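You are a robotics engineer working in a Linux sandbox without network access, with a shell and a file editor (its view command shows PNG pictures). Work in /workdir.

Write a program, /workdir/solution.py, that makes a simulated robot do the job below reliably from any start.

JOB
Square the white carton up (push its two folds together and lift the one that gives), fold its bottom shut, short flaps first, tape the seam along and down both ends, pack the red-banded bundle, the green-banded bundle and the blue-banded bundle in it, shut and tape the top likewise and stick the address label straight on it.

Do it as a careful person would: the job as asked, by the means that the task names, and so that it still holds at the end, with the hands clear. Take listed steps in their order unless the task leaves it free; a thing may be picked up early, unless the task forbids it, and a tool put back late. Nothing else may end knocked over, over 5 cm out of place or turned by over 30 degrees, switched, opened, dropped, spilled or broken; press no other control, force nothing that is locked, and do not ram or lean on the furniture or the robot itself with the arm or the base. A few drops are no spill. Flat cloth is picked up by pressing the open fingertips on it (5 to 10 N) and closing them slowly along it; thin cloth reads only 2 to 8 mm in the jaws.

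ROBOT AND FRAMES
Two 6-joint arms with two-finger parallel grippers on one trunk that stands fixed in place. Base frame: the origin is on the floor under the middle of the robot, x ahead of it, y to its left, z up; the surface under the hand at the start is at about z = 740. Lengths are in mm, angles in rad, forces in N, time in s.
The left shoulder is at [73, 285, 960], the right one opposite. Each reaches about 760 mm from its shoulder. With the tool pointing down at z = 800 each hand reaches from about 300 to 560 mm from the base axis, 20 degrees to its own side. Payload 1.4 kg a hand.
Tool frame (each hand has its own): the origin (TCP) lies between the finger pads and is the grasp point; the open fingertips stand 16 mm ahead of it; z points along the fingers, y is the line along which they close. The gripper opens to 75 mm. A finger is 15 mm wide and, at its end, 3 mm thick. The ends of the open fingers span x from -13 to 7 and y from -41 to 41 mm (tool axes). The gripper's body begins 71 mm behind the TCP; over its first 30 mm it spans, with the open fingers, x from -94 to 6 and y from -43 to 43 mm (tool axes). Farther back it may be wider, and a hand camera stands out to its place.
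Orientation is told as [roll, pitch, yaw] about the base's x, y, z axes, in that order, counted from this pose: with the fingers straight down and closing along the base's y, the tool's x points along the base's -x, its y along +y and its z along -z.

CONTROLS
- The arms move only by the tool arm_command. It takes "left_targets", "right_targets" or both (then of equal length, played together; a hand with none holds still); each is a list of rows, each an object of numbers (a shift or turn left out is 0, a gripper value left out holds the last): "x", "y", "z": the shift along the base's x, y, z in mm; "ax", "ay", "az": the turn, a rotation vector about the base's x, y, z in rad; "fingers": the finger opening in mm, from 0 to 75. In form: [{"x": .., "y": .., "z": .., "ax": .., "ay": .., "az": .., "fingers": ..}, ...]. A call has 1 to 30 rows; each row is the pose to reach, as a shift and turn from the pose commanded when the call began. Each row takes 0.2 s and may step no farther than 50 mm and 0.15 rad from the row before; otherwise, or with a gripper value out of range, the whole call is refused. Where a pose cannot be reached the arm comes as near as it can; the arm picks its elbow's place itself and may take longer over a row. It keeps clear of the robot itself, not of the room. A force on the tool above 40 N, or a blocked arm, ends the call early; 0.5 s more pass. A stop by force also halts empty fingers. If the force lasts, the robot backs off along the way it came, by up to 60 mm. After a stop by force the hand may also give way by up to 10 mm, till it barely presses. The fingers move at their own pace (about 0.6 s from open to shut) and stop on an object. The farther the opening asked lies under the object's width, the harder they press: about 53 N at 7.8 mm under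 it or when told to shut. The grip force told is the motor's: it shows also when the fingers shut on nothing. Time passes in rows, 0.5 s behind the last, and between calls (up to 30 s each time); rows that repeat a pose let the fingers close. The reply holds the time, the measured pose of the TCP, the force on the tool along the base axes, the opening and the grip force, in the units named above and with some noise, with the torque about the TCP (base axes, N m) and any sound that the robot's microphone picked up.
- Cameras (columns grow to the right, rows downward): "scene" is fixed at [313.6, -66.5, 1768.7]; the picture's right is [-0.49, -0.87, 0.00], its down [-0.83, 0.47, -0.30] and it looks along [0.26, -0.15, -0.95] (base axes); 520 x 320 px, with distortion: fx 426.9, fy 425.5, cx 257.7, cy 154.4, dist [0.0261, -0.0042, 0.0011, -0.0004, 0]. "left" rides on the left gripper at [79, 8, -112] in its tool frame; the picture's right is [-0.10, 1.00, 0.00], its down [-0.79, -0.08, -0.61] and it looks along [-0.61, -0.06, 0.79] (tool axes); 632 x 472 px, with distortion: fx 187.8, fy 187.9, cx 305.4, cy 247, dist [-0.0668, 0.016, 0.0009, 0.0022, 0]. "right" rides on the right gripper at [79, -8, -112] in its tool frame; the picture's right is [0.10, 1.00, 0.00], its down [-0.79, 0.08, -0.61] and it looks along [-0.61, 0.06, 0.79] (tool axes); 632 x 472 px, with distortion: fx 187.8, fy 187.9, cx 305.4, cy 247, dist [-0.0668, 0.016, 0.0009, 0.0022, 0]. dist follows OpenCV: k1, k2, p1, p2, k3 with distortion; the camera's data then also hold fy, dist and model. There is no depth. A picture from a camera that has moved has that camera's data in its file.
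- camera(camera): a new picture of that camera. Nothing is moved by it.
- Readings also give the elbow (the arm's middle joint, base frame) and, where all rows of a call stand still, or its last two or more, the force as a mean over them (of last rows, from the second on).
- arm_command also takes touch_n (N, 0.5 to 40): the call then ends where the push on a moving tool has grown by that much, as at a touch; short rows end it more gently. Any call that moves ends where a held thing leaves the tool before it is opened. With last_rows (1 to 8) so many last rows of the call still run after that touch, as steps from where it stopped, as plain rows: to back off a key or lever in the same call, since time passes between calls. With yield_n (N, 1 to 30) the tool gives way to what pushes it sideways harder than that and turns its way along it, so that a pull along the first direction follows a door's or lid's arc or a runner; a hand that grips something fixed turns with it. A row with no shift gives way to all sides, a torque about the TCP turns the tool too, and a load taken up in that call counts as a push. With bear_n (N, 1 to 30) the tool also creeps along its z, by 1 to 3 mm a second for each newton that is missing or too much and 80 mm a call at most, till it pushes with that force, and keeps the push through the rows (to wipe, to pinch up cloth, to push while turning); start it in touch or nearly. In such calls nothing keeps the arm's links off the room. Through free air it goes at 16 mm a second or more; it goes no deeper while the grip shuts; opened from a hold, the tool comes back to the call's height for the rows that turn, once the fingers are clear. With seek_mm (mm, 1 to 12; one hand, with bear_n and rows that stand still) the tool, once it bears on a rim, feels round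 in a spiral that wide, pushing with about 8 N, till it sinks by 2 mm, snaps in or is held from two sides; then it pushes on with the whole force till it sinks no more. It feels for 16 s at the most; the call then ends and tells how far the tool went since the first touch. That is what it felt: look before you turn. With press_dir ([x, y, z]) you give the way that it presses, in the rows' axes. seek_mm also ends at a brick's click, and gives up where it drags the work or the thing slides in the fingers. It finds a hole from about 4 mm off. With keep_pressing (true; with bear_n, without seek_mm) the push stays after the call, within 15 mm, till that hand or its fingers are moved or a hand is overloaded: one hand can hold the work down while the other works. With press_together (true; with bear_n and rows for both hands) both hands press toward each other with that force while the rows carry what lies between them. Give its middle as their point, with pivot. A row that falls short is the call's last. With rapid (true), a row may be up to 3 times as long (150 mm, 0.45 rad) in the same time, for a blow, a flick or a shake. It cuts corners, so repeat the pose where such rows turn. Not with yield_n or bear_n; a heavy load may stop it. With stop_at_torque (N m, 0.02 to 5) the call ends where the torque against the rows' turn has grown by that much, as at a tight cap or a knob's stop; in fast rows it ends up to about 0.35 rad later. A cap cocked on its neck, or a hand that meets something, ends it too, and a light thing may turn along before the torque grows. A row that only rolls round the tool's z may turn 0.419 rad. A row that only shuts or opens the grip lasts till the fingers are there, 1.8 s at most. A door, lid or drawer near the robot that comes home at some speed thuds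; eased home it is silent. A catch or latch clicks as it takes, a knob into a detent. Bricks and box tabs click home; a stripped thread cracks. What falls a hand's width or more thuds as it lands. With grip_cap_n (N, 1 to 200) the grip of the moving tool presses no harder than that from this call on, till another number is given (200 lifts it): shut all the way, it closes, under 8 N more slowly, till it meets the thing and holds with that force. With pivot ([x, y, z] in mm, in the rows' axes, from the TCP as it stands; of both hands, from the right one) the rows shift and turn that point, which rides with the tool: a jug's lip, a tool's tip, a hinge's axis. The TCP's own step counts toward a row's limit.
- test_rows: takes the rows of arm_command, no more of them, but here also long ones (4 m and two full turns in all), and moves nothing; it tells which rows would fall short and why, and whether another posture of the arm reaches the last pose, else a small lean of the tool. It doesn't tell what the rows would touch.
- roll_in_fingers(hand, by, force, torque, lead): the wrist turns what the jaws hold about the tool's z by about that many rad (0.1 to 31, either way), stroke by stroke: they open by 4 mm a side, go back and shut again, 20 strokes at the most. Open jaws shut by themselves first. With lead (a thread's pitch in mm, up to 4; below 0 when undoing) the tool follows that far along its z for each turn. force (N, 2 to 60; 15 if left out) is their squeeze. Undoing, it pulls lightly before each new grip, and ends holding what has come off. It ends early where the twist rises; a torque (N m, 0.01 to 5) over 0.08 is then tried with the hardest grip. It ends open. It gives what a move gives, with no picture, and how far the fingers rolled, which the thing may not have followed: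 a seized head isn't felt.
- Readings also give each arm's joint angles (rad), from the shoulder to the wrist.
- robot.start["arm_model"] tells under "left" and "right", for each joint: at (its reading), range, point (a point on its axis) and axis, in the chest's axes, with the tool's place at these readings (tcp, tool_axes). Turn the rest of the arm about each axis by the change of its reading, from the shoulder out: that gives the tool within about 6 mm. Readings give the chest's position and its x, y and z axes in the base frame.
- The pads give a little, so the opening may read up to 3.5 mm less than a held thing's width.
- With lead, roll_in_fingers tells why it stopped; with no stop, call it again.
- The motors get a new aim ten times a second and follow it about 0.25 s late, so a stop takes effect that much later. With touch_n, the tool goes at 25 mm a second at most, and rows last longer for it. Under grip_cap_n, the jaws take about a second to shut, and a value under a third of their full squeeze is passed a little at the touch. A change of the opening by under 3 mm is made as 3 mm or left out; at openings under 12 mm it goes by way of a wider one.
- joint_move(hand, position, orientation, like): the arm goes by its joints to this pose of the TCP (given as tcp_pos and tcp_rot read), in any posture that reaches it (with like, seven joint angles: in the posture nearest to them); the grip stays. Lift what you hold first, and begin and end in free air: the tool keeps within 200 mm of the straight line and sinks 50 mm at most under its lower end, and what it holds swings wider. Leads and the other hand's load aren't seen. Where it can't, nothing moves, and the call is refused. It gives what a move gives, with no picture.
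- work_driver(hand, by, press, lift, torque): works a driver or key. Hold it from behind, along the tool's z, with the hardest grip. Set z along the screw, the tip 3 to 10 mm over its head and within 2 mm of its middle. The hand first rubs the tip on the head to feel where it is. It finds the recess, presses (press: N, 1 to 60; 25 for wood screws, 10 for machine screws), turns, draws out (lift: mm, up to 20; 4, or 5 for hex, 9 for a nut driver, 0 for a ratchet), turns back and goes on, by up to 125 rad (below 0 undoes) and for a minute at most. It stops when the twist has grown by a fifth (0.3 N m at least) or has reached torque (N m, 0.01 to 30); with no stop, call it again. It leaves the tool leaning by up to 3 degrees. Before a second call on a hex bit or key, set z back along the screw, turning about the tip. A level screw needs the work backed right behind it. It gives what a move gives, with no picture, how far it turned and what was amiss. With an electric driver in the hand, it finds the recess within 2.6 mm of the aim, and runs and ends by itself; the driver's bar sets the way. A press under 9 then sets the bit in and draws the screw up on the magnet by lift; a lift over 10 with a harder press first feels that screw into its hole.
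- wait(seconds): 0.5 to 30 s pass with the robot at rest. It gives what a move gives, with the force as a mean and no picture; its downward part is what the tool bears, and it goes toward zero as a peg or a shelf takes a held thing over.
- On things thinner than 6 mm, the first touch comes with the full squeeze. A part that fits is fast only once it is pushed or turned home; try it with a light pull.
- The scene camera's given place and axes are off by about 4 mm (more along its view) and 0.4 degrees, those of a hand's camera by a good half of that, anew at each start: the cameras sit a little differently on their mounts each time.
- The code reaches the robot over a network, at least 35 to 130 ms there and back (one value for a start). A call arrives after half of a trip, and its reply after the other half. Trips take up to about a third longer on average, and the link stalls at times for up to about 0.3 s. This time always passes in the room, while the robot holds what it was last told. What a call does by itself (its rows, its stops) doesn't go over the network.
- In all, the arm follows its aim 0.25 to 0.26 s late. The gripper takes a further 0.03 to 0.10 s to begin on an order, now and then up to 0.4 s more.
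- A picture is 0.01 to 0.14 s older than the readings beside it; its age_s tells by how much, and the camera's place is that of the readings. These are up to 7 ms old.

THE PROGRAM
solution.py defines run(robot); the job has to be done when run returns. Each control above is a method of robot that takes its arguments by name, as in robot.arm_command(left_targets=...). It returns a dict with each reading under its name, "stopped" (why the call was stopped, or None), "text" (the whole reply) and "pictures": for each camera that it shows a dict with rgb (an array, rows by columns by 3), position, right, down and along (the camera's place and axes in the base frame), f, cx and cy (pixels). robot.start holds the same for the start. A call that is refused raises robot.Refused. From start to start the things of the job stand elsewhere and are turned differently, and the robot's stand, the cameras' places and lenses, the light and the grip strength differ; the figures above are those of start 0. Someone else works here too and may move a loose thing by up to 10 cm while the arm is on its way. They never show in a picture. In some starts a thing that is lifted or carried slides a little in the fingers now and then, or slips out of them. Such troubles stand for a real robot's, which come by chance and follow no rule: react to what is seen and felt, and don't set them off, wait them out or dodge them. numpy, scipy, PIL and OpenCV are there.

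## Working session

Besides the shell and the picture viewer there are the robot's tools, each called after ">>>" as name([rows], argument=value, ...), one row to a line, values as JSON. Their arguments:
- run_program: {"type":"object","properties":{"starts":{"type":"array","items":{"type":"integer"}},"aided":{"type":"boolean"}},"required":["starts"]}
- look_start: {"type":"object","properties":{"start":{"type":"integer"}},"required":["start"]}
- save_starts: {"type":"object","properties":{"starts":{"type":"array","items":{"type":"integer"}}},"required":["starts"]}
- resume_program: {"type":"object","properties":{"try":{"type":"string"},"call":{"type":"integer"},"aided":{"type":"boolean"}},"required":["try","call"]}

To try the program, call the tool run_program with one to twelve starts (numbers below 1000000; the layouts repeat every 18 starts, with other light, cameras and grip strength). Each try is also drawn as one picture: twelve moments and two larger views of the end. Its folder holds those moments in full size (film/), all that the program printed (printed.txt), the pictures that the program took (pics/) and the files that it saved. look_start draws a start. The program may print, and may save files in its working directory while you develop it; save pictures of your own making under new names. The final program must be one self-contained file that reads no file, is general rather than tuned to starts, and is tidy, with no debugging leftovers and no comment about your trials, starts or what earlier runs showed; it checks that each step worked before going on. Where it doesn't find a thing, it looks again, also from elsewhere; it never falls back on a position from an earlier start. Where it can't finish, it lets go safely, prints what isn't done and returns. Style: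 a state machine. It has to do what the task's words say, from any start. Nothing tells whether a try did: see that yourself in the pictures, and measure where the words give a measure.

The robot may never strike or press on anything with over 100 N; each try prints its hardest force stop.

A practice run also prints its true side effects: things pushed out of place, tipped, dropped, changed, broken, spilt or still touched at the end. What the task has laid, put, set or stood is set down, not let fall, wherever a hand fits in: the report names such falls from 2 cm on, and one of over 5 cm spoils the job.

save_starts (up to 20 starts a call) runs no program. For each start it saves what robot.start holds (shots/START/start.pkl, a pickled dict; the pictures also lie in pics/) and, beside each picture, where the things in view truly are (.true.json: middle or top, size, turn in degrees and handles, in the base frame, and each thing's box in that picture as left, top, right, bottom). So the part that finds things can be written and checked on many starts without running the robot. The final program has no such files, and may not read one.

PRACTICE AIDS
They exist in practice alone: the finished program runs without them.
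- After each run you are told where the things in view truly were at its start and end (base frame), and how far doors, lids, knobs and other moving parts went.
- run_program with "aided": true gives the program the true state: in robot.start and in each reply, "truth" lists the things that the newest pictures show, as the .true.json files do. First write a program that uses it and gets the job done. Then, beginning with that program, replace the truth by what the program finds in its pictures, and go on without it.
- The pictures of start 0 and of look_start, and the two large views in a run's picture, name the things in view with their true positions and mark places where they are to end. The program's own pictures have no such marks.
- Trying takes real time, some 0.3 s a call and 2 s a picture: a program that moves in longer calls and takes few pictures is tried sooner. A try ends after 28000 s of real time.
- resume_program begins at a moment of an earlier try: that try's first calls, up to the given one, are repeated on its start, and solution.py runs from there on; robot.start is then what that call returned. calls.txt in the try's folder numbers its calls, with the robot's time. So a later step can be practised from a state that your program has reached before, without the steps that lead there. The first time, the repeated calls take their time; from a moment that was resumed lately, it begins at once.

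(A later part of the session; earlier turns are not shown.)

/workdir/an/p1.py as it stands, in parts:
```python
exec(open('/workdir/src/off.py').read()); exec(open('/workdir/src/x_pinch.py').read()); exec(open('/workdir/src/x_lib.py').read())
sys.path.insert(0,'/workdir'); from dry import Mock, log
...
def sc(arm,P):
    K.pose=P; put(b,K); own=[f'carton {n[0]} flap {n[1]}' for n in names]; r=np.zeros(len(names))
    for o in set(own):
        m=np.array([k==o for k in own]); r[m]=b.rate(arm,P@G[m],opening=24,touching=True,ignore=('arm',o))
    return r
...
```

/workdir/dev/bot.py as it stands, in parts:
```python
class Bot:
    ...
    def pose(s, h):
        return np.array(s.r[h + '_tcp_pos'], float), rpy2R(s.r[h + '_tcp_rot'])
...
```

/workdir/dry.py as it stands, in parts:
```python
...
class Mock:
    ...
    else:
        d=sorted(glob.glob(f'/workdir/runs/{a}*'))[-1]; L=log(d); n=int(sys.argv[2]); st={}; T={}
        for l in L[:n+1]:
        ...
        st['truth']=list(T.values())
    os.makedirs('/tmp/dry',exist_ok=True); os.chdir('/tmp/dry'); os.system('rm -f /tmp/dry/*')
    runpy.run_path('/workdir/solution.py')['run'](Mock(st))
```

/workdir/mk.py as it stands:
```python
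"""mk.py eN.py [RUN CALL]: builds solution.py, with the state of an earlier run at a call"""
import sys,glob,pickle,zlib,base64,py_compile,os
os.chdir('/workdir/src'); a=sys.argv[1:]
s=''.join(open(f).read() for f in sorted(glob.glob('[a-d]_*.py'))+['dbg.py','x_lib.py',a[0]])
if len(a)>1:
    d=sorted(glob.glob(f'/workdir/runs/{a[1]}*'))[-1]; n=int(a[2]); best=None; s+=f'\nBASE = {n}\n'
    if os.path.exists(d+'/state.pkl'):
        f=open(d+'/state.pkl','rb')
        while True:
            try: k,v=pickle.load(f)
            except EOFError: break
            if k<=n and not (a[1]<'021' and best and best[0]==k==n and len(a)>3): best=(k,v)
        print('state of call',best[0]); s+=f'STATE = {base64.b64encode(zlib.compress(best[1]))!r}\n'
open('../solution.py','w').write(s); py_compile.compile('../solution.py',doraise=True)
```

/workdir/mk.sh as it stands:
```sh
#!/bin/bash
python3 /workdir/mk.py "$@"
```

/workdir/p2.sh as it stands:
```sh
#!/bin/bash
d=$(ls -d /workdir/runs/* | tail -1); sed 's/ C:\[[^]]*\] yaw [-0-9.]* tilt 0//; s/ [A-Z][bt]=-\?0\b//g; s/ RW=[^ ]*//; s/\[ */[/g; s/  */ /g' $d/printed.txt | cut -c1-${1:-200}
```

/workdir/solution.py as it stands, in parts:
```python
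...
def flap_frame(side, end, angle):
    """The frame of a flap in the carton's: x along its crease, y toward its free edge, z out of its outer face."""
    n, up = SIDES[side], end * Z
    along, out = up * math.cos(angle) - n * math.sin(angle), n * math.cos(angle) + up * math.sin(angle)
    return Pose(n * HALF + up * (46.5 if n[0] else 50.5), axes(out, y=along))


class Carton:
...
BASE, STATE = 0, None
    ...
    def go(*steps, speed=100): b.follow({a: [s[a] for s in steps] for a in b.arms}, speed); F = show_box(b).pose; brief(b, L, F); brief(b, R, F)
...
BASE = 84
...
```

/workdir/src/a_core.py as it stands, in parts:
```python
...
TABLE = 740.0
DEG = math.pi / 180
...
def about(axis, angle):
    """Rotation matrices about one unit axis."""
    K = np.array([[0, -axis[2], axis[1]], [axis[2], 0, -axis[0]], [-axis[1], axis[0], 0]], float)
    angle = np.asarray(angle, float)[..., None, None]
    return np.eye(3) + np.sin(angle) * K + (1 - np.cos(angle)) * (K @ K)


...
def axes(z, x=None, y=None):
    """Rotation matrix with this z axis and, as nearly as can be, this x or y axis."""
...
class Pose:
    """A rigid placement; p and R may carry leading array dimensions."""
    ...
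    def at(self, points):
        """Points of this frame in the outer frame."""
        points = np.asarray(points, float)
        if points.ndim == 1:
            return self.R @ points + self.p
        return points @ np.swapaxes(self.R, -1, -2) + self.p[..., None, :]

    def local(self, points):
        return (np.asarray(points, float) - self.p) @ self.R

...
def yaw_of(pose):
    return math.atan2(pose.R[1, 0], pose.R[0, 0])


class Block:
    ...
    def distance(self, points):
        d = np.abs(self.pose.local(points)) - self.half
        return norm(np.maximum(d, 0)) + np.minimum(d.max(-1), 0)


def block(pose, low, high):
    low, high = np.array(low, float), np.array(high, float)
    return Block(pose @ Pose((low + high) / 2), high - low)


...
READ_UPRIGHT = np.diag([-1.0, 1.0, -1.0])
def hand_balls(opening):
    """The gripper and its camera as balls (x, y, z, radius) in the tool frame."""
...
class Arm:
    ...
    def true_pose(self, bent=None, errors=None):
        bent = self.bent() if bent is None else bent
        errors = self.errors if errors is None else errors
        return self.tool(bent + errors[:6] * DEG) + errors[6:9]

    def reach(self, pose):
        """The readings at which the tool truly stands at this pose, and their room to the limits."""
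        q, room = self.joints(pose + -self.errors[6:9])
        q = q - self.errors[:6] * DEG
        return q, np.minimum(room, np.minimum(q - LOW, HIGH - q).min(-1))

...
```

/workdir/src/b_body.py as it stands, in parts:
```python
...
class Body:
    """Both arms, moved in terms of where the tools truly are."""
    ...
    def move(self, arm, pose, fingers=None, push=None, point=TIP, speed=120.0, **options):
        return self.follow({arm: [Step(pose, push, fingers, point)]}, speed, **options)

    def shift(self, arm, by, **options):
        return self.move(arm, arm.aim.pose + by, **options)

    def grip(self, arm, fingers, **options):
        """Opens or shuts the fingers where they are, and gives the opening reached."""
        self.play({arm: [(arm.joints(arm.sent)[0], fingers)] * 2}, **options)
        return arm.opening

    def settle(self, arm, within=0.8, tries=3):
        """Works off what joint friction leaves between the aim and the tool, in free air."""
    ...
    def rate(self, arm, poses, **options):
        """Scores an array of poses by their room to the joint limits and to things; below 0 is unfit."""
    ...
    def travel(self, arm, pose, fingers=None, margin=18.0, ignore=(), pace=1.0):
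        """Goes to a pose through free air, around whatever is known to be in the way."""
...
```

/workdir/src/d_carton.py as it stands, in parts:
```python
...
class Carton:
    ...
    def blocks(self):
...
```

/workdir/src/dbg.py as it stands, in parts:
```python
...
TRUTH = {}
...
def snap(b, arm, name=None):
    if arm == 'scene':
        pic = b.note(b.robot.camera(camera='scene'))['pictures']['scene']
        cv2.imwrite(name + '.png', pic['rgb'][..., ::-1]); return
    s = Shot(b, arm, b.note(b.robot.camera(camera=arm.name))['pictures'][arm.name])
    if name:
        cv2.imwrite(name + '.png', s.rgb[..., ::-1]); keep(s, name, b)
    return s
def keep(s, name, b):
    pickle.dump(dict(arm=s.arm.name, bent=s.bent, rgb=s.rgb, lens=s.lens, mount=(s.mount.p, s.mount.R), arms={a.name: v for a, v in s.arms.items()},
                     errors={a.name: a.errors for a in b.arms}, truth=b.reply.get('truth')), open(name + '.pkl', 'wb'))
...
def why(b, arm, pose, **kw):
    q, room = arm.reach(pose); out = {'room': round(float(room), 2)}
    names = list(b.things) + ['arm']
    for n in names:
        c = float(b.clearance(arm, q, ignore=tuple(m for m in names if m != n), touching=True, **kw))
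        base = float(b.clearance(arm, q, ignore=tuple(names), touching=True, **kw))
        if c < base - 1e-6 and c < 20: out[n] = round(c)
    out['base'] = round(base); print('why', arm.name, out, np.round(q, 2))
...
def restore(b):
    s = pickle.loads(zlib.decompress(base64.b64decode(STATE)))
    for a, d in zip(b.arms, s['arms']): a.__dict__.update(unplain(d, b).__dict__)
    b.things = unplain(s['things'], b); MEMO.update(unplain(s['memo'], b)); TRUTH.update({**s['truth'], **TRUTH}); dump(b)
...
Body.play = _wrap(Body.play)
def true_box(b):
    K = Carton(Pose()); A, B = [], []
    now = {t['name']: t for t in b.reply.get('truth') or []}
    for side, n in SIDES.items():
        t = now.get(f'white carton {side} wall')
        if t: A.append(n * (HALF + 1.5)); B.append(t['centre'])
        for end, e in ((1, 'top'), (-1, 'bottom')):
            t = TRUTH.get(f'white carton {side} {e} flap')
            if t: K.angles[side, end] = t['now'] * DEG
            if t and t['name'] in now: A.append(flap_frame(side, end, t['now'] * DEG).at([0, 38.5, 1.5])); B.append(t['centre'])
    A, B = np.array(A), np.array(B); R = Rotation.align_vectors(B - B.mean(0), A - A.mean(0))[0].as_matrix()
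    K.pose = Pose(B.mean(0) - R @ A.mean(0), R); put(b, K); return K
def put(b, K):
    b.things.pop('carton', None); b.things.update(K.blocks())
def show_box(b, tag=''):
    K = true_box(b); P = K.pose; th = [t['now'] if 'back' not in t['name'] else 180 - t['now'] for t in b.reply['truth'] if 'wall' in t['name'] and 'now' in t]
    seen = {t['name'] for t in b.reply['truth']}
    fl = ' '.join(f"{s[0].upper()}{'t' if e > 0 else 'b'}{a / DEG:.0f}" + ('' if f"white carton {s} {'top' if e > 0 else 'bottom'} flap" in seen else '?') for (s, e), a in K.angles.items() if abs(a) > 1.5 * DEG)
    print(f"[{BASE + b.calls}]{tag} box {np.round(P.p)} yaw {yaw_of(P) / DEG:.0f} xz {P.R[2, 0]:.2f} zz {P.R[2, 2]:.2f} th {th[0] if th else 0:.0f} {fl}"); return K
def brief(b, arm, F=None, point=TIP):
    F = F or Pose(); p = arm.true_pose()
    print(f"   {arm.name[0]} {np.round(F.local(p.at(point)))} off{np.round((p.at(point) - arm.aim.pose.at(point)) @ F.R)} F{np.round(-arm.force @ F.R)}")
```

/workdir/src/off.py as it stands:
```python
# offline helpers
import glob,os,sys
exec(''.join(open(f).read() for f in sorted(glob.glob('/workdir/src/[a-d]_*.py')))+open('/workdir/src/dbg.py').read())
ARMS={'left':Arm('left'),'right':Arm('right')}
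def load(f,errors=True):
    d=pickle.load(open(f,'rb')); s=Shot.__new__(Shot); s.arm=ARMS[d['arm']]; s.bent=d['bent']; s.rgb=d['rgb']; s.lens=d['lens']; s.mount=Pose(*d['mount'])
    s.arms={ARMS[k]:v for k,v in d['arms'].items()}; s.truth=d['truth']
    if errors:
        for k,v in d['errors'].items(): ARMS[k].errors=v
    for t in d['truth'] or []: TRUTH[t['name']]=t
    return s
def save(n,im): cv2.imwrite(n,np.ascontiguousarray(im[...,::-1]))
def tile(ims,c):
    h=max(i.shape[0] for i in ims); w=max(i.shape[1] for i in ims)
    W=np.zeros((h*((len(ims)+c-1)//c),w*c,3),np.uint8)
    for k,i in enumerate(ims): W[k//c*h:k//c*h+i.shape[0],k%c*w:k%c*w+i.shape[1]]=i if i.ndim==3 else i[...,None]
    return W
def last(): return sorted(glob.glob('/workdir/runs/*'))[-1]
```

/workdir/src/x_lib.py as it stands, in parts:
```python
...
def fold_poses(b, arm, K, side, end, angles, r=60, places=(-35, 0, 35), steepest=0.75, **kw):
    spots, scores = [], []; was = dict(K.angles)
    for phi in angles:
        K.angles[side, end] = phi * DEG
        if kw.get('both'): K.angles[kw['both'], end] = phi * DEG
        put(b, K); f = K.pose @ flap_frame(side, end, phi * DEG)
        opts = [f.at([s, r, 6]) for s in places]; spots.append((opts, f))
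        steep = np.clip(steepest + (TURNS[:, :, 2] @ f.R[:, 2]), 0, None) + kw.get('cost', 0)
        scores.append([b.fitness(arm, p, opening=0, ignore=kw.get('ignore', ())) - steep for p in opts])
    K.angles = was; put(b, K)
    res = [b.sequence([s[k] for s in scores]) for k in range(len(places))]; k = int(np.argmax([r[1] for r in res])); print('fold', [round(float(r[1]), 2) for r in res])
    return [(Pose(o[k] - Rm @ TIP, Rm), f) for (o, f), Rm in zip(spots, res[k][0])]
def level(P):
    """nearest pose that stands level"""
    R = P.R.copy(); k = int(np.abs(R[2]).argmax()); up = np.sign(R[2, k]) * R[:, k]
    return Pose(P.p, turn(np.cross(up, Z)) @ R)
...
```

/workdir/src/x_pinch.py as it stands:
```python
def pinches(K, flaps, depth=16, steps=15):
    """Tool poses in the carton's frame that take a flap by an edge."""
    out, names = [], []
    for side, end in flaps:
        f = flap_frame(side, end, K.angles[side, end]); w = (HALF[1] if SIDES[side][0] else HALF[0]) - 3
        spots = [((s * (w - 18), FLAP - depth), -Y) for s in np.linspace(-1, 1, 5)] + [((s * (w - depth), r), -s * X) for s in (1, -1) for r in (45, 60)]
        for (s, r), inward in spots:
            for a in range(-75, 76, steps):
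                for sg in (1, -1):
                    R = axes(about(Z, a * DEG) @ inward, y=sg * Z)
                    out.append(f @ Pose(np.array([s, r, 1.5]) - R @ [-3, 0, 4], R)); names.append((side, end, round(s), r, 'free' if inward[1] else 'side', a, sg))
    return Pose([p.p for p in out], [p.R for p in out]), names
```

```bash
cd /workdir; cat >> src/x_pinch.py <<'E'
def lying(x, y, yaw): return Pose([x, y, TABLE + 78], about(Z, yaw * DEG) @ about(X, -90 * DEG))
def s2(x, y, yaw): return Pose([x, y, TABLE + 127.5], about(Z, yaw * DEG) @ about(X, math.pi))
def box_balls(K):
    pts = []
    for B in K.blocks().values():
        pts += [B.pose.at([a, c, 0]) for a in np.linspace(-1, 1, int(B.half[0] / 22) + 1) * (B.half[0] - 4) for c in np.array([-1, 1]) * (B.half[1] - 4)]
    return np.array(pts)
def grip_scores(b, arm, K, P, G, names, **kw):
    was = K.pose; K.pose = P; put(b, K); own = np.array([f'carton {n[0]} flap {n[1]}' for n in names]); r = np.zeros(len(names))
    for o in set(own): r[own == o] = b.rate(arm, P @ G[own == o], opening=24, touching=True, ignore=('arm', o))
    K.pose = was; put(b, K); return r
def carry(b, K, flaps, goals, arms, swing):
    G, names = pinches(K, flaps, steps=8); opts = []
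    for arm in arms:
        r0 = grip_scores(b, arm, K, K.pose, G, names); keep = np.flatnonzero(r0 > 0.1)
        for goal in goals if len(keep) else ():
            r = np.minimum(r0[keep], grip_scores(b, arm, K, goal, G[keep], [names[k] for k in keep])); opts.append((r.max(), arm, keep[r.argmax()], goal))
    r, arm, k, goal = max(opts, key=lambda o: o[0]); g = G[k]; print('carry', arm.name, names[k], round(r, 2), goal.p, yaw_of(goal) / DEG)
    P = K.pose @ g; b.travel(arm, P + -45 * P.R[:, 2], 30); b.settle(arm); b.move(arm, P, speed=50); b.grip(arm, 0); print('o', arm.opening); K2 = show_box(b, 'grip')
    for n in K.blocks(): b.things.pop(n)
    pts = arm.true_pose().local(box_balls(K2)); arm.load = np.c_[pts, np.full(len(pts), 5.0)]
    b.shift(arm, 30 * Z, speed=60); K2 = show_box(b, 'up'); [b.things.pop(n) for n in K.blocks()]
    E = goal @ g
    if swing: t = time.process_time(); b.travel(arm, E + 30 * Z, pace=0.7); print('t', time.process_time() - t)
    else: b.move(arm, E + 30 * Z)
    K2 = show_box(b, 'there'); [b.things.pop(n) for n in K.blocks()]
    b.move(arm, E, speed=40); show_box(b, 'down'); brief(b, arm); b.grip(arm, 30); arm.load = np.zeros((0, 4)); b.shift(arm, -45 * E.R[:, 2], speed=60)
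    return show_box(b, 'free')
E
sed -i "s/\['dbg.py','x_lib.py',a\[0\]\]/['dbg.py']+sorted(glob.glob('x_*.py'))+[a[0]]/" mk.py
cat > src/e29.py <<'E'
def run(robot):
    b = Body(robot); restore(b); K = show_box(b); K.pose = level(K.pose); L, R = b.left, b.right
    K = carry(b, K, [('left', -1)], [lying(470, -140, -96)], [L], False); K.pose = level(K.pose)
    b.travel(R, Pose([330, -420, 1000], READ_UPRIGHT))
    K = carry(b, K, [('left', -1)], [s2(450, -150, y) for y in (70, 80)], [L], True)
    snap(b, 'scene', 's1'); snap(b, b.left, 'l1'); print(' ' * 2500)
E
./mk.sh e29.py 035 84 && python3 dry.py 035 9 2>&1 | cut -c1-200 | tail -22; cat runs/035*/calls.txt | tail -3
```

```text
state of call 83
[90]grip box [ 433. -178.  741.] yaw -109 xz -0.36 zz 0.00 th 3 
[91]up box [ 433. -178.  741.] yaw -109 xz -0.36 zz 0.00 th 3 
[92]there box [ 433. -178.  741.] yaw -109 xz -0.36 zz 0.00 th 3 
[93]down box [ 433. -178.  741.] yaw -109 xz -0.36 zz 0.00 th 3 
   l [434.  31. 796.] off[ 51.  49. -68.] F[ -3. -17.  -1.]
[95]free box [ 433. -178.  741.] yaw -109 xz -0.36 zz 0.00 th 3 
carry left ('left', -1, -54, 61.0, 'free', 53, 1) -1.4 [ 450.  -150.   867.5] 80.0
o 0.0
[102]grip box [ 433. -178.  741.] yaw -109 xz -0.36 zz 0.00 th 3 
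[103]up box [ 433. -178.  741.] yaw -109 xz -0.36 zz 0.00 th 3 
Traceback (most recent call last):
  File "/workdir/dry.py", line 45, in <module>
    runpy.run_path('/workdir/solution.py')['run'](Mock(st))
    ~~~~~~~~~~~~~~~~~~~~~~~~~~~~~~~~~~~~~~~~~~~~~^^^^^^^^^^
  File "/workdir/solution.py", line 932, in run
    K = carry(b, K, [('left', -1)], [s2(450, -150, y) for y in (70, 80)], [L], True)
  File "/workdir/solution.py", line 923, in carry
    if swing: t = time.process_time(); b.travel(arm, E + 30 * Z, pace=0.7); print('t', time.process_time() - t)
                                       ~~~~~~~~^^^^^^^^^^^^^^^^^^^^^^^^^^^
  File "/workdir/solution.py", line 495, in travel
    raise Failed(f'the {arm.name} arm cannot reach {np.round(pose.p)}')
<run_path>.Failed: the left arm cannot reach [ 376. -250. 1010.]
82 129.1 s arm_command
83 130.5 s arm_command
84 130.6 s camera
```

```bash
cd /workdir; python3 - <<'E'
s=open('dry.py').read()
s=s.replace("n=int(sys.argv[2]); st={}","import re; m=re.findall(r'^BASE = (\\d+)',open(d+'/solution.py').read(),re.M); n=int(sys.argv[2])-(int(m[-1]) if m else 0); st={}")
open('dry.py','w').write(s)
E
cat > go.sh <<'E'
#!/bin/bash
# go.sh eN.py RUN CALL : build and dry-run
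cd /workdir; ./mk.sh $1 $2 $3 && timeout 550 python3 dry.py $2 $3 2>&1 | cut -c1-180 | grep -v '^ *$' | tail -${4:-12}
E
chmod +x go.sh; ./go.sh e29.py 035 84 20
```

```text
state of call 83
[90]there box [ 462. -100.  819.] yaw -117 xz -0.06 zz -0.03 th 78 Lb30 Fb-4
[91]down box [ 462. -100.  819.] yaw -117 xz -0.06 zz -0.03 th 78 Lb30 Fb-4
   l [377. -49. 862.] off[-1.  1.  0.] F[-1.  0. -0.]
[93]free box [ 462. -100.  819.] yaw -117 xz -0.06 zz -0.03 th 78 Lb30 Fb-4
carry left ('left', -1, -56, 45, 'side', -51, 1) -0.21 [ 450.  -150.   867.5] 80.0
o 0.0
[98]grip box [ 462. -100.  819.] yaw -117 xz -0.06 zz -0.03 th 78 Lb30 Fb-4
[99]up box [ 462. -100.  819.] yaw -117 xz -0.06 zz -0.03 th 78 Lb30 Fb-4
Traceback (most recent call last):
  File "/workdir/dry.py", line 45, in <module>
    runpy.run_path('/workdir/solution.py')['run'](Mock(st))
    ~~~~~~~~~~~~~~~~~~~~~~~~~~~~~~~~~~~~~~~~~~~~~^^^^^^^^^^
  File "/workdir/solution.py", line 932, in run
    K = carry(b, K, [('left', -1)], [s2(450, -150, y) for y in (70, 80)], [L], True)
  File "/workdir/solution.py", line 923, in carry
    if swing: t = time.process_time(); b.travel(arm, E + 30 * Z, pace=0.7); print('t', time.process_time() - t)
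                                       ~~~~~~~~^^^^^^^^^^^^^^^^^^^^^^^^^^^
  File "/workdir/solution.py", line 495, in travel
    raise Failed(f'the {arm.name} arm cannot reach {np.round(pose.p)}')
<run_path>.Failed: the left arm cannot reach [ 380. -225.  988.]
```

```bash
cd /workdir; sed -i "s/os.makedirs('\/tmp\/dry'/os.environ['DRY']='1'; os.makedirs('\/tmp\/dry'/" dry.py; sed -i '1s/.*/import pickle, time, os/' src/dbg.py; head -3 src/dbg.py; echo "DRY = 'DRY' in os.environ" >> src/dbg.py
python3 - <<'E'
s=open('/workdir/src/x_pinch.py').read()
s=s.replace("    return show_box(b, 'free')","    if DRY: K.pose = goal; put(b, K); return K\n    return show_box(b, 'free')").replace("K2 = show_box(b, 'grip')","K2 = K if DRY else show_box(b, 'grip')")
open('/workdir/src/x_pinch.py','w').write(s)
E
./go.sh e29.py 035 84 20
```

```text
import pickle, time, os

import pickle, time
state of call 83
o 0.0
[89]up box [ 462. -100.  819.] yaw -117 xz -0.06 zz -0.03 th 78 Lb30 Fb-4
[90]there box [ 462. -100.  819.] yaw -117 xz -0.06 zz -0.03 th 78 Lb30 Fb-4
[91]down box [ 462. -100.  819.] yaw -117 xz -0.06 zz -0.03 th 78 Lb30 Fb-4
   l [377. -49. 862.] off[-1.  1.  0.] F[-1.  0. -0.]
carry left ('left', -1, 0, 61.0, 'free', 37, -1) 0.94 [ 450.  -150.   867.5] 70.0
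o 0.0
[99]up box [ 462. -100.  819.] yaw -117 xz -0.06 zz -0.03 th 78 Lb30 Fb-4
Traceback (most recent call last):
  File "/workdir/dry.py", line 45, in <module>
    runpy.run_path('/workdir/solution.py')['run'](Mock(st))
    ~~~~~~~~~~~~~~~~~~~~~~~~~~~~~~~~~~~~~~~~~~~~~^^^^^^^^^^
  File "/workdir/solution.py", line 934, in run
    K = carry(b, K, [('left', -1)], [s2(450, -150, y) for y in (70, 80)], [L], True)
  File "/workdir/solution.py", line 924, in carry
    if swing: t = time.process_time(); b.travel(arm, E + 30 * Z, pace=0.7); print('t', time.process_time() - t)
                                       ~~~~~~~~^^^^^^^^^^^^^^^^^^^^^^^^^^^
  File "/workdir/solution.py", line 495, in travel
    raise Failed(f'the {arm.name} arm cannot reach {np.round(pose.p)}')
<run_path>.Failed: the left arm cannot reach [ 418. -224.  999.]
```

```bash
cd /workdir; python3 - <<'E'
s=open('/workdir/src/x_pinch.py').read()
s=s.replace("[names[k] for k in keep])); opts","[names[k] for k in keep])); r = np.minimum(r, arm.reach(goal @ G[keep] + 60 * Z)[1] / 0.15); opts")
open('/workdir/src/x_pinch.py','w').write(s)
s=open('/workdir/src/e29.py').read()
s=s.replace("[s2(450, -150, y) for y in (70, 80)]","[s2(x, y, a) for a in (45, 60, 80) for x, y in ((450, -150), (470, -100), (430, -110))]")
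open('/workdir/src/e29.py','w').write(s)
E
./go.sh e29.py 035 84 8
```

```text
state of call 83
   l [381. -47. 860.] off[-0.  1. -0.] F[-1.  0. -0.]
carry left ('left', -1, 0, 61.0, 'free', 37, -1) 0.94 [ 470.  -100.   867.5] 59.99999999999999
o 0.0
[99]up box [ 462. -100.  819.] yaw -117 xz -0.06 zz -0.03 th 78 Lb30 Fb-4
t 0.23294879000000002
[101]there box [ 462. -100.  819.] yaw -117 xz -0.06 zz -0.03 th 78 Lb30 Fb-4
[102]down box [ 462. -100.  819.] yaw -117 xz -0.06 zz -0.03 th 78 Lb30 Fb-4
   l [ 434. -176.  961.] off[3. 1. 3.] F[-1.  0. -0.]
```

>>> resume_program(try="035_start1", call=84, aided=true)

```text
start 1: the program crashed; ended at 161 s after 18 calls; force stops 0; side effects: none; picture: runs/038_start1/film.png
truly, at the start (base frame, mm): red-banded bundle middle [689.0, 39.0, 757.0], turned 144.0 degrees; white carton inside top [359.0, -190.0, 818.0], turned -107.0 degrees; green-banded bundle middle [497.0, -15.0, 757.0], turned 33.0 degrees; blue-banded bundle middle [592.0, -75.0, 757.0], turned -135.0 degrees; address label middle [763.0, -82.0, 815.0], turned -155.0 degrees; white carton left bottom flap middle [331.0, -145.0, 748.0], turned to 0.0 degrees (shut 90.0, open 0.0); white carton front bottom flap middle [317.0, -177.0, 742.0], turned to 0.0 degrees (shut 90.0, open 0.0); white carton left wall middle [412.0, -169.0, 748.0], turned to 2.0 degrees (shut 90.0, open 0.0); white carton back bottom flap middle [274.0, -321.0, 751.0], turned to 0.0 degrees (shut 90.0, open 0.0); white carton back wall middle [359.0, -346.0, 751.0], turned to 178.0 degrees (shut 90.0, open 0.0); white carton left top flap middle [494.0, -193.0, 748.0], turned to 0.0 degrees (shut 90.0, open 0.0); white carton front top flap middle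 [487.0, -228.0, 742.0], turned to 0.0 degrees (shut 90.0, open 0.0); white carton back top flap middle [444.0, -372.0, 751.0], turned to 0.0 degrees (shut 90.0, open 0.0); red tape gun middle [199.0, -571.0, 769.0], turned -15.0 degrees; carton leaflet middle [647.0, -493.0, 873.0], turned -129.0 degrees
truly, at the end (base frame, mm): white carton middle [491.0, -106.0, 745.0], turned -119.0 degrees; red-banded bundle middle [705.0, 58.0, 757.0], turned 141.0 degrees; white carton inside top [456.0, -86.0, 824.0], turned -119.0 degrees; green-banded bundle middle [615.0, 103.0, 757.0], turned 42.0 degrees; blue-banded bundle middle [649.0, 5.0, 757.0], turned -129.0 degrees; address label middle [763.0, -82.0, 815.0], turned -155.0 degrees; white carton left bottom flap middle [449.0, -16.0, 806.0], turned to 14.7 degrees (shut 90.0, open 0.0); white carton left wall middle [526.0, -50.0, 808.0], turned to 52.8 degrees (shut 90.0, open 0.0); white carton back bottom flap middle [375.0, -145.0, 870.0], turned to 3.5 degrees (shut 90.0, open 0.0); white carton front bottom flap middle [414.0, -63.0, 745.0], turned to -7.2 degrees (shut 90.0, open 0.0); white carton back wall middle [453.0, -188.0, 868.0], turned to 127.2 degrees (shut 90.0, open 0.0); white carton left top flap middle [600.0, -91.0, 803.0], turned to 0.1 degrees (shut 90.0, open 0.0); white carton right bottom flap middle [343.0, -204.0, 809.0], turned to -1.5 degrees (shut 90.0, open 0.0); white carton back top flap middle [530.0, -232.0, 864.0], turned to 0.2 degrees (shut 90.0, open 0.0); white carton front top flap middle [569.0, -150.0, 742.0], turned to 2.3 degrees (shut 90.0, open 0.0); white carton right wall middle [418.0, -245.0, 805.0], turned to 52.8 degrees (shut 90.0, open 0.0)
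truly, parts that move: white carton left bottom flap turns from 90 (shut) to 0 (open) degrees: 0 at the start, 0 to 30.7 on the way, 14.7 at the end; white carton front bottom flap turns from 90 (shut) to 0 (open) degrees: 0 at the start, -12.7 to 0 on the way, -7.2 at the end; white carton left wall turns from 90 (shut) to 0 (open) degrees: 2 at the start, 2 to 78.5 on the way, 52.8 at the end; white carton back bottom flap turns from 90 (shut) to 0 (open) degrees: 0 at the start, 0 to 16.4 on the way, 3.5 at the end; white carton back wall turns from 90 (shut) to 0 (open) degrees: 178 at the start, 101.5 to 178 on the way, 127.2 at the end; white carton left top flap turns from 90 (shut) to 0 (open) degrees: 0 at the start, 0 to 1.5 on the way, 0.1 at the end; white carton front top flap turns from 90 (shut) to 0 (open) degrees: 0 at the start, 0 to 2.3 on the way, 2.3 at the end; white carton back top flap turns from 90 (shut) to 0 (open) degrees: 0 at the start, 0 to 0.2 on the way, 0.2 at the end
[84] box [ 462. -101.  819.] yaw -118 xz -0.04 zz -0.03 th 78 Lb30 Fb-4
carry left ('left', -1, -54, 61.0, 'free', 61, 1) 0.38 [ 470. -140.  818.] -96.0
o 0.0
[89]grip box [ 486. -113.  819.] yaw -120 xz -0.03 zz -0.02 th 77 Lb30 Fb-4 Bb10
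[90]up box [ 480. -106.  819.] yaw -122 xz -0.03 zz -0.02 th 78 Lb30 Fb-4 Bb3
[91]there box [ 464. -138.  817.] yaw -118 xz -0.09 zz -0.07 th 66 Lb31 Fb-11 Bb5
[92]down box [ 463. -141.  814.] yaw -118 xz -0.09 zz -0.09 th 64 Lb31 Rb-5 Fb-13 Bb16
   l [390. -47. 881.] off[ 8.  0. 21.] F[-1.  3. -8.]
[94]free box [ 471. -150.  807.] yaw -120 xz -0.20 zz -0.02 th 53 Lb15 Ft2 Fb-7 Bb4
carry left ('left', -1, -56, 45, 'side', -51, 1) -0.56 [ 430.  -110.   867.5] 80.0
o 0.0
[101]grip box [ 470. -149.  802.] yaw -120 xz -0.21 zz -0.07 th 53 Lb15 Ft2 Fb-7 Bb4
[102]up box [ 470. -149.  802.] yaw -120 xz -0.21 zz -0.07 th 53 Lb15 Ft2 Fb-7 Bb4
Traceback (most recent call last):
  File "solution.py", line 934, in run
    K = carry(b, K, [('left', -1)], [s2(x, y, a) for a in (45, 60, 80) for x, y in ((450, -150), (470, -100), (430, -110))], [L], True)
  File "solution.py", line 924, in carry
    if swing: t = time.process_time(); b.travel(arm, E + 30 * Z, pace=0.7); print('t', time.process_time() - t)
                                       ~~~~~~~~^^^^^^^^^^^^^^^^^^^^^^^^^^^
  File "solution.py", line 495, in travel
    raise Failed(f'the {arm.name} arm cannot reach {np.round(pose.p)}')
<run_path>.Failed: the left arm cannot reach [ 358. -198.  993.]
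```

```bash
cd /workdir; ./p2.sh
```

```text
[84] box [462. -101. 819.] yaw -118 xz -0.04 zz -0.03 th 78 Lb30 Fb-4
carry left ('left', -1, -54, 61.0, 'free', 61, 1) 0.38 [470. -140. 818.] -96.0
o 0.0
[89]grip box [486. -113. 819.] yaw -120 xz -0.03 zz -0.02 th 77 Lb30 Fb-4 Bb10
[90]up box [480. -106. 819.] yaw -122 xz -0.03 zz -0.02 th 78 Lb30 Fb-4 Bb3
[91]there box [464. -138. 817.] yaw -118 xz -0.09 zz -0.07 th 66 Lb31 Fb-11 Bb5
[92]down box [463. -141. 814.] yaw -118 xz -0.09 zz -0.09 th 64 Lb31 Rb-5 Fb-13 Bb16
 l [390. -47. 881.] off[8. 0. 21.] F[-1. 3. -8.]
[94]free box [471. -150. 807.] yaw -120 xz -0.20 zz -0.02 th 53 Lb15 Ft2 Fb-7 Bb4
carry left ('left', -1, -56, 45, 'side', -51, 1) -0.56 [430. -110. 867.5] 80.0
o 0.0
[101]grip box [470. -149. 802.] yaw -120 xz -0.21 zz -0.07 th 53 Lb15 Ft2 Fb-7 Bb4
[102]up box [470. -149. 802.] yaw -120 xz -0.21 zz -0.07 th 53 Lb15 Ft2 Fb-7 Bb4
Traceback (most recent call last):
 File "solution.py", line 934, in run
 K = carry(b, K, [('left', -1)], [s2(x, y, a) for a in (45, 60, 80) for x, y in ((450, -150), (470, -100), (430, -110))], [L], True)
 File "solution.py", line 924, in carry
 if swing: t = time.process_time(); b.travel(arm, E + 30 * Z, pace=0.7); print('t', time.process_time() - t)
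 ~~~~~~~~^^^^^^^^^^^^^^^^^^^^^^^^^^^
 File "solution.py", line 495, in travel
 raise Failed(f'the {arm.name} arm cannot reach {np.round(pose.p)}')
<run_path>.Failed: the left arm cannot reach [358. -198. 993.]
```

```bash
cd /workdir; cat > src/d_carton.py <<'E'


# ---------------------------------------------------------------- the carton

HALF = np.array([110.0, 75.0, 50.5])    # inner half sizes; x along the seam, z toward the top flaps
BOARD, FLAP = 3.0, 77.0
SIDES = {'left': -X, 'right': X, 'front': Y, 'back': -Y}
SHORT, LONG = ('left', 'right'), ('front', 'back')
TOP, BOTTOM = 1, -1


def half_width(side):
    return HALF[1] if side in SHORT else HALF[0]


class Carton:
    """The opened carton: its pose, how far it is out of square, and how far each flap is folded in."""

    def __init__(self, pose, skew=0.0, angles=None):
        self.pose, self.skew = pose, skew
        self.angles = {(side, end): 0.0 for side in SIDES for end in (TOP, BOTTOM)} | (angles or {})

    def at(self, pose):
        return Carton(pose, self.skew, self.angles)

    def folded(self, angles):
        return Carton(self.pose, self.skew, self.angles | angles)

    def wall(self, side, end=TOP):
        """The frame in the middle of a wall's inner face: y toward one end, z outward."""
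        n, leaning = SIDES[side], about(Z, self.skew) @ SIDES[side]
        middle, out = (n * HALF[0], leaning) if side in SHORT else (leaning * HALF[1], n)
        return self.pose @ Pose(middle, axes(out, y=end * Z))

    def flap(self, side, end, angle=None):
        """The frame in the middle of a flap's crease: y toward its free edge, z out of its outer face."""
        angle = self.angles[side, end] if angle is None else angle
        return self.wall(side, end) @ Pose([0, 46.5 if side in SHORT else 50.5, 0], about(X, -angle))

    def blocks(self):
        parts = {}
        for side in SIDES:
            width = half_width(side)
            parts[f'carton {side} wall'] = block(self.wall(side), (-width, -50.5, 0), (width, 50.5, BOARD))
            for end in (TOP, BOTTOM):
                parts[f'carton {side} flap {end}'] = block(self.flap(side, end), (3 - width, 0, 0), (width - 3, FLAP, BOARD))
        return parts
E
python3 - <<'E'
s=open('/workdir/src/dbg.py').read()
a=s.index('def true_box'); e=s.index('def put')
s=s[:a]+'''def true_box(b):
    K = Carton(Pose()); A, B = [], []
    now = {t['name']: t for t in b.reply.get('truth') or []}
    th = [t['now'] if 'back' not in n else 180 - t['now'] for T in (now, TRUTH) for n, t in T.items() if 'wall' in n and 'now' in t]
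    K.skew = (90 - th[0]) * DEG
    for side in SIDES:
        t = now.get(f'white carton {side} wall')
        if t: A.append(K.wall(side).at([0, 0, 1.5])); B.append(t['centre'])
        for end, e in ((1, 'top'), (-1, 'bottom')):
            t = TRUTH.get(f'white carton {side} {e} flap')
            if t: K.angles[side, end] = t['now'] * DEG
            if t and t['name'] in now: A.append(K.flap(side, end).at([0, 38.5, 1.5])); B.append(t['centre'])
    A, B = np.array(A), np.array(B); R = Rotation.align_vectors(B - B.mean(0), A - A.mean(0))[0].as_matrix()
    K.pose = Pose(B.mean(0) - R @ A.mean(0), R); K.fit = np.abs(K.pose.at(A) - B).max(); K.n = len(A); put(b, K); return K
'''+s[e:]
s=s.replace('''th {th[0] if th else 0:.0f} {fl}")''','''th {90 - K.skew / DEG:.0f} {fl}" + (f" fit {K.fit:.0f}" if K.fit > 2.5 else '') + (f" n={K.n}" if K.n < 4 else ''))''')
open('/workdir/src/dbg.py','w').write(s)
s=open('/workdir/src/x_pinch.py').read()
s=s.replace("f = flap_frame(side, end, K.angles[side, end])","f = K.at(Pose()).flap(side, end)")
open('/workdir/src/x_pinch.py','w').write(s)
s=open('/workdir/src/x_lib.py').read()
s=s.replace("K.pose @ flap_frame(side, end, phi * DEG)","K.flap(side, end, phi * DEG)")
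open('/workdir/src/x_lib.py','w').write(s)
E
./go.sh e29.py 035 84 28
```

```text
state of call 83
[84] box [463. -99. 819.] yaw -117 xz 0.00 zz -0.03 th 78 Lb30 Fb-4
carry left ('left', -1, -56, 45, 'side', -27, 1) -2.6 [ 470. -140.  818.] -96.0
o 0.0
[89]up box [463. -99. 819.] yaw -117 xz 0.00 zz -0.03 th 78 Lb30 Fb-4
Traceback (most recent call last):
  File "/workdir/dry.py", line 45, in <module>
    runpy.run_path('/workdir/solution.py')['run'](Mock(st))
    ~~~~~~~~~~~~~~~~~~~~~~~~~~~~~~~~~~~~~~~~~~~~~^^^^^^^^^^
  File "/workdir/solution.py", line 948, in run
    K = carry(b, K, [('left', -1)], [lying(470, -140, -96)], [L], False); K.pose = level(K.pose)
  File "/workdir/solution.py", line 941, in carry
    else: b.move(arm, E + 30 * Z)
          ~~~~~~^^^^^^^^^^^^^^^^^
  File "/workdir/solution.py", line 371, in move
    return self.follow({arm: [Step(pose, push, fingers, point)]}, speed, **options)
           ~~~~~~~~~~~^^^^^^^^^^^^^^^^^^^^^^^^^^^^^^^^^^^^^^^^^^^^^^^^^^^^^^^^^^^^^
  File "/workdir/solution.py", line 356, in follow
    (start, q0), q1 = before[arm], self.command(arm, step)
                                   ~~~~~~~~~~~~^^^^^^^^^^^
  File "/workdir/solution.py", line 319, in command
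    raise Failed(f'the {arm.name} arm cannot reach {np.round(step.pose.p)}')
<run_path>.Failed: the left arm cannot reach [388. -56. 900.]
```

```bash
cd /workdir; cat > an/p3.py <<'E'
exec(open('/workdir/src/off.py').read()); exec(open('/workdir/src/x_pinch.py').read()); exec(open('/workdir/src/x_lib.py').read())
sys.path.insert(0,'/workdir'); from dry import Mock, log
st0=log('/workdir/runs/037_start1')[0]; os.chdir('/tmp')
b=Body(Mock(st0)); K=Carton(Pose())
def table(A,goals,G,names,arm,K=K):
    r0=grip_scores(b,arm,K,A,G,names); keep=np.flatnonzero(r0>0.15); N=[names[k] for k in keep]; print(A.p,round(yaw_of(A)/DEG),arm.name,len(keep),round(r0.max(),2))
    if not len(keep): return
    for g in goals:
        r=np.minimum(r0[keep],grip_scores(b,arm,K,g,G[keep],N)); r=np.minimum(r,arm.reach(g@G[keep]+50*Z)[1]/0.15); i=np.argsort(-r)[:2]
        if r.max()>0.2: print('    ',g.p[:2],round(yaw_of(g)/DEG),(r>0.3).sum(),[N[k][:1]+N[k][2:]+(round(float(r[k]),2),) for k in i if r[k]>0])
if __name__=='__main__':
  G,names=pinches(K,[('left',-1)],steps=8)
  for A in (lying(460,-100,-115),lying(460,-100,-105),lying(420,-60,-105),lying(480,-150,-105),lying(460,-100,-92)):
    table(A,[s2(440,-110,y) for y in range(-180,180,30)],G,names,b.left)
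E
python3 an/p3.py
```

```text
[ 460. -100.  818.] -115 left 32 0.54
     [ 440. -110.] -30 3 [('left', -56, 45, 'side', -35, 1, 0.38), ('left', -56, 45, 'side', -43, 1, 0.31)]
[ 460. -100.  818.] -105 left 33 0.54
     [ 440. -110.] -30 3 [('left', -56, 45, 'side', -35, 1, 0.38), ('left', -56, 45, 'side', -43, 1, 0.31)]
[420. -60. 818.] -105 left 33 0.54
     [ 440. -110.] -30 3 [('left', -56, 45, 'side', -35, 1, 0.38), ('left', -56, 45, 'side', -43, 1, 0.31)]
[ 480. -150.  818.] -105 left 32 0.71
     [ 440. -110.] -30 3 [('left', -56, 45, 'side', -35, 1, 0.38), ('left', -56, 45, 'side', -43, 1, 0.31)]
[ 460. -100.  818.] -92 left 33 0.54
     [ 440. -110.] -30 3 [('left', -56, 45, 'side', -35, 1, 0.38), ('left', -56, 45, 'side', -43, 1, 0.31)]
```

```bash
cd /workdir; cat > an/p4.py <<'E'
exec(open('/workdir/an/p3.py').read().split("if __name__")[0])
G,names=pinches(K,[('left',-1)],depth=8,steps=10)
A=lying(460,-100,-105); arm=b.left
for k,n in enumerate(names):
    if n[4]=='free' and n[2] in (0,-27) and 10<n[5]<60 and n[6]==1:
        K.pose=A; put(b,K); print(n,end=' '); why(b,arm,A@G[k],opening=24,) 
        for yaw in (-70,-45,-20,10):
            print('      ',yaw,np.round(arm.reach(s2(440,-110,yaw)@G[k])[0],2),round(float(arm.reach(s2(440,-110,yaw)@G[k])[1]),2),end='')
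        print()
E
python3 an/p4.py | sed 's/carton //g; s/  */ /g'
```

```text
('left', -1, -27, 69.0, 'free', 15, 1) why left {'room': 0.33, 'shelf': 13, 'back flap -1': 15, 'base': 31} [ 0.92 0.47 2.63 -1.21 2.21 0.2 ]
 -70 [0.54 1.12 0.24 1.95 1.37 0.87] -1.56 -45 [0.59 0.86 0.63 1.7 1.31 1.37] -0.16 -20 [0.71 0.53 1.19 1.33 1.33 1.94] 0.12 10 [0.91 0.46 1.3 1.15 1.45 2.67] -0.61
('left', -1, -27, 69.0, 'free', 25, 1) why left {'room': 0.51, 'back flap -1': 8, 'base': 56} [ 0.89 0.32 2.54 -0.77 2.13 0.3 ]
 -70 [0.5 1.17 0.24 2.03 1.25 0.8 ] -1.97 -45 [0.53 0.91 0.62 1.73 1.15 1.29] -0.2 -20 [0.65 0.48 1.34 1.19 1.16 1.9 ] 0.16 10 [0.88 0.33 1.56 0.86 1.36 2.66] -0.6
('left', -1, -27, 69.0, 'free', 35, 1) why left {'room': 0.65, 'back flap -1': 7, 'base': 82} [ 0.85 0.26 2.41 -0.4 2.04 0.36]
 -70 [0.47 1.22 0.24 2.13 1.14 0.72] -2.34 -45 [0.49 0.97 0.59 1.79 0.99 1.21] -0.25 -20 [0.6 0.45 1.47 1.06 0.98 1.87] 0.19 10 [0.84 0.23 1.79 0.58 1.27 2.68] -0.62
('left', -1, -27, 69.0, 'free', 45, 1) why left {'room': 0.81, 'back flap -1': 4, 'base': 109} [ 0.81 0.27 2.25 -0.08 1.95 0.4 ]
 -70 [0.45 1.28 0.24 2.23 1.04 0.63] -2.67 -45 [0.45 1.06 0.53 1.87 0.84 1.11] -0.33 -20 [0.55 0.44 1.58 0.93 0.81 1.85] 0.21 10 [0.82 0.18 1.99 0.27 1.17 2.71] -0.65
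('left', -1, -27, 69.0, 'free', 55, 1) why left {'room': 0.99, 'left flap -1': 19, 'back flap -1': 1, 'base': 115} [0.77 0.33 2.07 0.2 1.85 0.42]
 -70 [0.43 1.35 0.24 2.35 0.96 0.52] -2.95 -45 [0.42 1.19 0.4 2.02 0.7 0.99] -0.48 -20 [0.52 0.45 1.68 0.78 0.63 1.86] 0.2 10 [ 0.8 0.17 2.16 -0.06 1.09 2.77] -0.71
('left', -1, 0, 69.0, 'free', 15, 1) why left {'room': 0.2, 'shelf': -5, 'base': 4} [ 0.92 0.62 2.62 -1.34 2.21 0.2 ]
 -70 [0.58 1.1 0.24 1.96 1.36 0.91] -1.17 -45 [0.65 0.81 0.72 1.65 1.31 1.43] -0.11 -20 [0.77 0.58 1.12 1.34 1.33 2. ] 0.06 10 [0.94 0.57 1.13 1.2 1.46 2.69] -0.64
('left', -1, 0, 69.0, 'free', 25, 1) why left {'room': 0.5, 'back flap -1': 10, 'base': 29} [ 0.89 0.45 2.55 -0.91 2.13 0.3 ]
 -70 [0.54 1.15 0.24 2.03 1.24 0.84] -1.53 -45 [0.59 0.84 0.74 1.65 1.14 1.36] -0.12 -20 [0.71 0.51 1.29 1.18 1.16 1.97] 0.09 10 [0.91 0.42 1.44 0.89 1.37 2.69] -0.63
('left', -1, 0, 69.0, 'free', 35, 1) why left {'room': 0.62, 'left flap -1': 17, 'back flap -1': -2, 'base': 55} [ 0.85 0.36 2.43 -0.52 2.04 0.36]
 -70 [0.51 1.21 0.24 2.12 1.12 0.76] -1.87 -45 [0.54 0.89 0.75 1.68 0.98 1.28] -0.14 -20 [0.66 0.47 1.44 1.02 0.99 1.94] 0.11 10 [0.88 0.32 1.69 0.59 1.28 2.71] -0.65
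('left', -1, 0, 69.0, 'free', 45, 1) why left {'room': 0.77, 'left flap -1': 15, 'back flap -1': -9, 'base': 82} [ 0.81 0.35 2.28 -0.2 1.95 0.4 ]
 -70 [0.48 1.27 0.24 2.22 1.02 0.66] -2.17 -45 [0.51 0.95 0.73 1.73 0.82 1.19] -0.19 -20 [0.62 0.45 1.57 0.86 0.82 1.94] 0.12 10 [0.86 0.26 1.89 0.28 1.2 2.74] -0.68
('left', -1, 0, 69.0, 'free', 55, 1) why left {'room': 0.95, 'left flap -1': 14, 'back flap -1': -9, 'base': 88} [0.77 0.39 2.11 0.09 1.85 0.42]
 -70 [0.47 1.34 0.24 2.34 0.93 0.55] -2.43 -45 [0.48 1.03 0.7 1.82 0.67 1.07] -0.28 -20 [0.58 0.45 1.69 0.68 0.65 1.97] 0.09 10 [ 0.84 0.24 2.07 -0.05 1.12 2.8 ] -0.74
```

```bash
cd /workdir; python3 - <<'E'
s=open('/workdir/src/x_pinch.py').read()
s=s.replace("def pinches(K, flaps, depth=16, steps=15)","def pinches(K, flaps, depth=10, steps=8)").replace("np.linspace(-1, 1, 5)]","np.linspace(-1, 1, 7)]")
s=s[:s.index('def carry')]+'''def drop(b, K): [b.things.pop(n, None) for n in K.blocks()]
def plan_hold(b, K, flaps, goals, arms, cost=0.0):
    G, names = pinches(K, flaps); opts = []; goals = Pose([g.p for g in goals], [g.R for g in goals])
    for arm in arms:
        put(b, K); r0 = b.rate(arm, K.pose @ G, opening=24, touching=True); keep = np.argsort(-r0)[:50]; drop(b, K)
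        E = goals[:, None] @ G[keep]
        r = np.minimum(np.minimum(arm.reach(E)[1], arm.reach(E + 50 * Z)[1]) / 0.25, 1); r = np.minimum(r, r0[keep]) + 0.2 * (r + r0[keep]) - np.reshape(cost, (-1, 1))
        i, j = np.unravel_index(np.argsort(-r, axis=None)[:60], r.shape)
        r = np.minimum(r[i, j], 1.4 * b.rate(arm, E[i, j], opening=24, touching=True, ignore=('arm',))); k = r.argmax(); opts.append((r[k], arm, keep[j[k]], goals[i[k]]))
    r, arm, k, goal = max(opts, key=lambda o: o[0]); print('hold', arm.name, names[k], round(r, 2), goal.p, round(yaw_of(goal) / DEG)); put(b, K)
    return arm, G[k], goal
def take(b, K, arm, g):
    P = K.pose @ g; b.travel(arm, P + -45 * P.R[:, 2], 30); b.settle(arm); b.move(arm, P, speed=50); b.grip(arm, 0); print('o', arm.opening)
def bring(b, K, arm, g, goal, swing=True):
    K2 = K if DRY else show_box(b, 'grip'); drop(b, K)
    pts = arm.true_pose().local(box_balls(K2)); arm.load = np.c_[pts, np.full(len(pts), 5.0)]
    b.shift(arm, 30 * Z, speed=60); show_box(b, 'up'); drop(b, K); E = goal @ g
    if swing: b.travel(arm, E + 30 * Z, pace=0.7)
    else: b.move(arm, E + 30 * Z)
    show_box(b, 'there'); drop(b, K)
    b.move(arm, E, speed=40); show_box(b, 'down'); brief(b, arm); b.grip(arm, 30); arm.load = np.zeros((0, 4)); b.shift(arm, -45 * E.R[:, 2], speed=60)
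    if DRY: K = K.at(goal); put(b, K); return K
    return show_box(b, 'free')
'''
open('/workdir/src/x_pinch.py','w').write(s)
E
cat > src/e29.py <<'E'
def run(robot):
    b = Body(robot); restore(b); L, R = b.left, b.right
    K = show_box(b); x = K.pose.R[:, 0]; b.move(L, L.true_pose() + -25 * x + 25 * Z); K = show_box(b)
    spots = [(x, y, a) for a in range(-60, 0, 6) for x, y in ((450, -150), (470, -110), (440, -110))]
    arm, g, goal = plan_hold(b, K, [('left', -1)], [s2(*s) for s in spots], [L]); take(b, K, arm, g)
    b.move(R, R.true_pose(), speed=30); b.shift(R, 30 * Z + 20 * x, speed=50); K = show_box(b, 'let go'); b.travel(R, Pose([330, -420, 1000], READ_UPRIGHT))
    K = bring(b, K, arm, g, goal)
    snap(b, 'scene', 's1'); snap(b, b.left, 'l1'); print(' ' * 2500)
E
./go.sh e29.py 032 75 28
```

```text
state of call 73
[75] box [460. -96. 818.] yaw -109 xz -0.00 zz -0.00 th 94 
[76] box [460. -96. 818.] yaw -109 xz -0.00 zz -0.00 th 94 
hold left ('left', -1, -62, 45, 'side', -19, 1) 0.97 [ 440.  -110.   867.5] -24
o 0.0
[82]let go box [460. -96. 818.] yaw -109 xz -0.00 zz -0.00 th 94 
[84]up box [460. -96. 818.] yaw -109 xz -0.00 zz -0.00 th 94 
[85]there box [460. -96. 818.] yaw -109 xz -0.00 zz -0.00 th 94 
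[86]down box [460. -96. 818.] yaw -109 xz -0.00 zz -0.00 th 94 
   l [359. -17. 959.] off[4. 1. 1.] F[-9.  3.  2.]
```

```bash
cd /workdir; python3 - <<'E'
s=open('/workdir/src/x_pinch.py').read()
s=s.replace("r0 = b.rate(arm, K.pose @ G, opening=24, touching=True); keep","r0 = np.minimum(b.rate(arm, K.pose @ G, opening=24, touching=True, ignore=('carton',)), hand_room(K.at(Pose()), G, 24) / 8); keep")
s+='''def hand_room(K, G, opening):
    B = hand_balls(opening); c = G.at(B[:, :3])
    return np.min([(t.distance(c) - B[:, 3]).min(-1) for t in K.blocks().values()], 0)
'''
open('/workdir/src/x_pinch.py','w').write(s)
E
./go.sh e29.py 032 75 28
```

```text
state of call 73
[75] box [460. -96. 818.] yaw -109 xz -0.00 zz -0.00 th 94 
[76] box [460. -96. 818.] yaw -109 xz -0.00 zz -0.00 th 94 
hold left ('left', -1, 0, 67.0, 'free', 29, 1) 0.22 [ 440.  -110.   867.5] -30
o 0.0
[82]let go box [460. -96. 818.] yaw -109 xz -0.00 zz -0.00 th 94 
[84]up box [460. -96. 818.] yaw -109 xz -0.00 zz -0.00 th 94 
[85]there box [460. -96. 818.] yaw -109 xz -0.00 zz -0.00 th 94 
[86]down box [460. -96. 818.] yaw -109 xz -0.00 zz -0.00 th 94 
   l [344. -61. 973.] off[4. 1. 1.] F[-9.  3.  2.]
```

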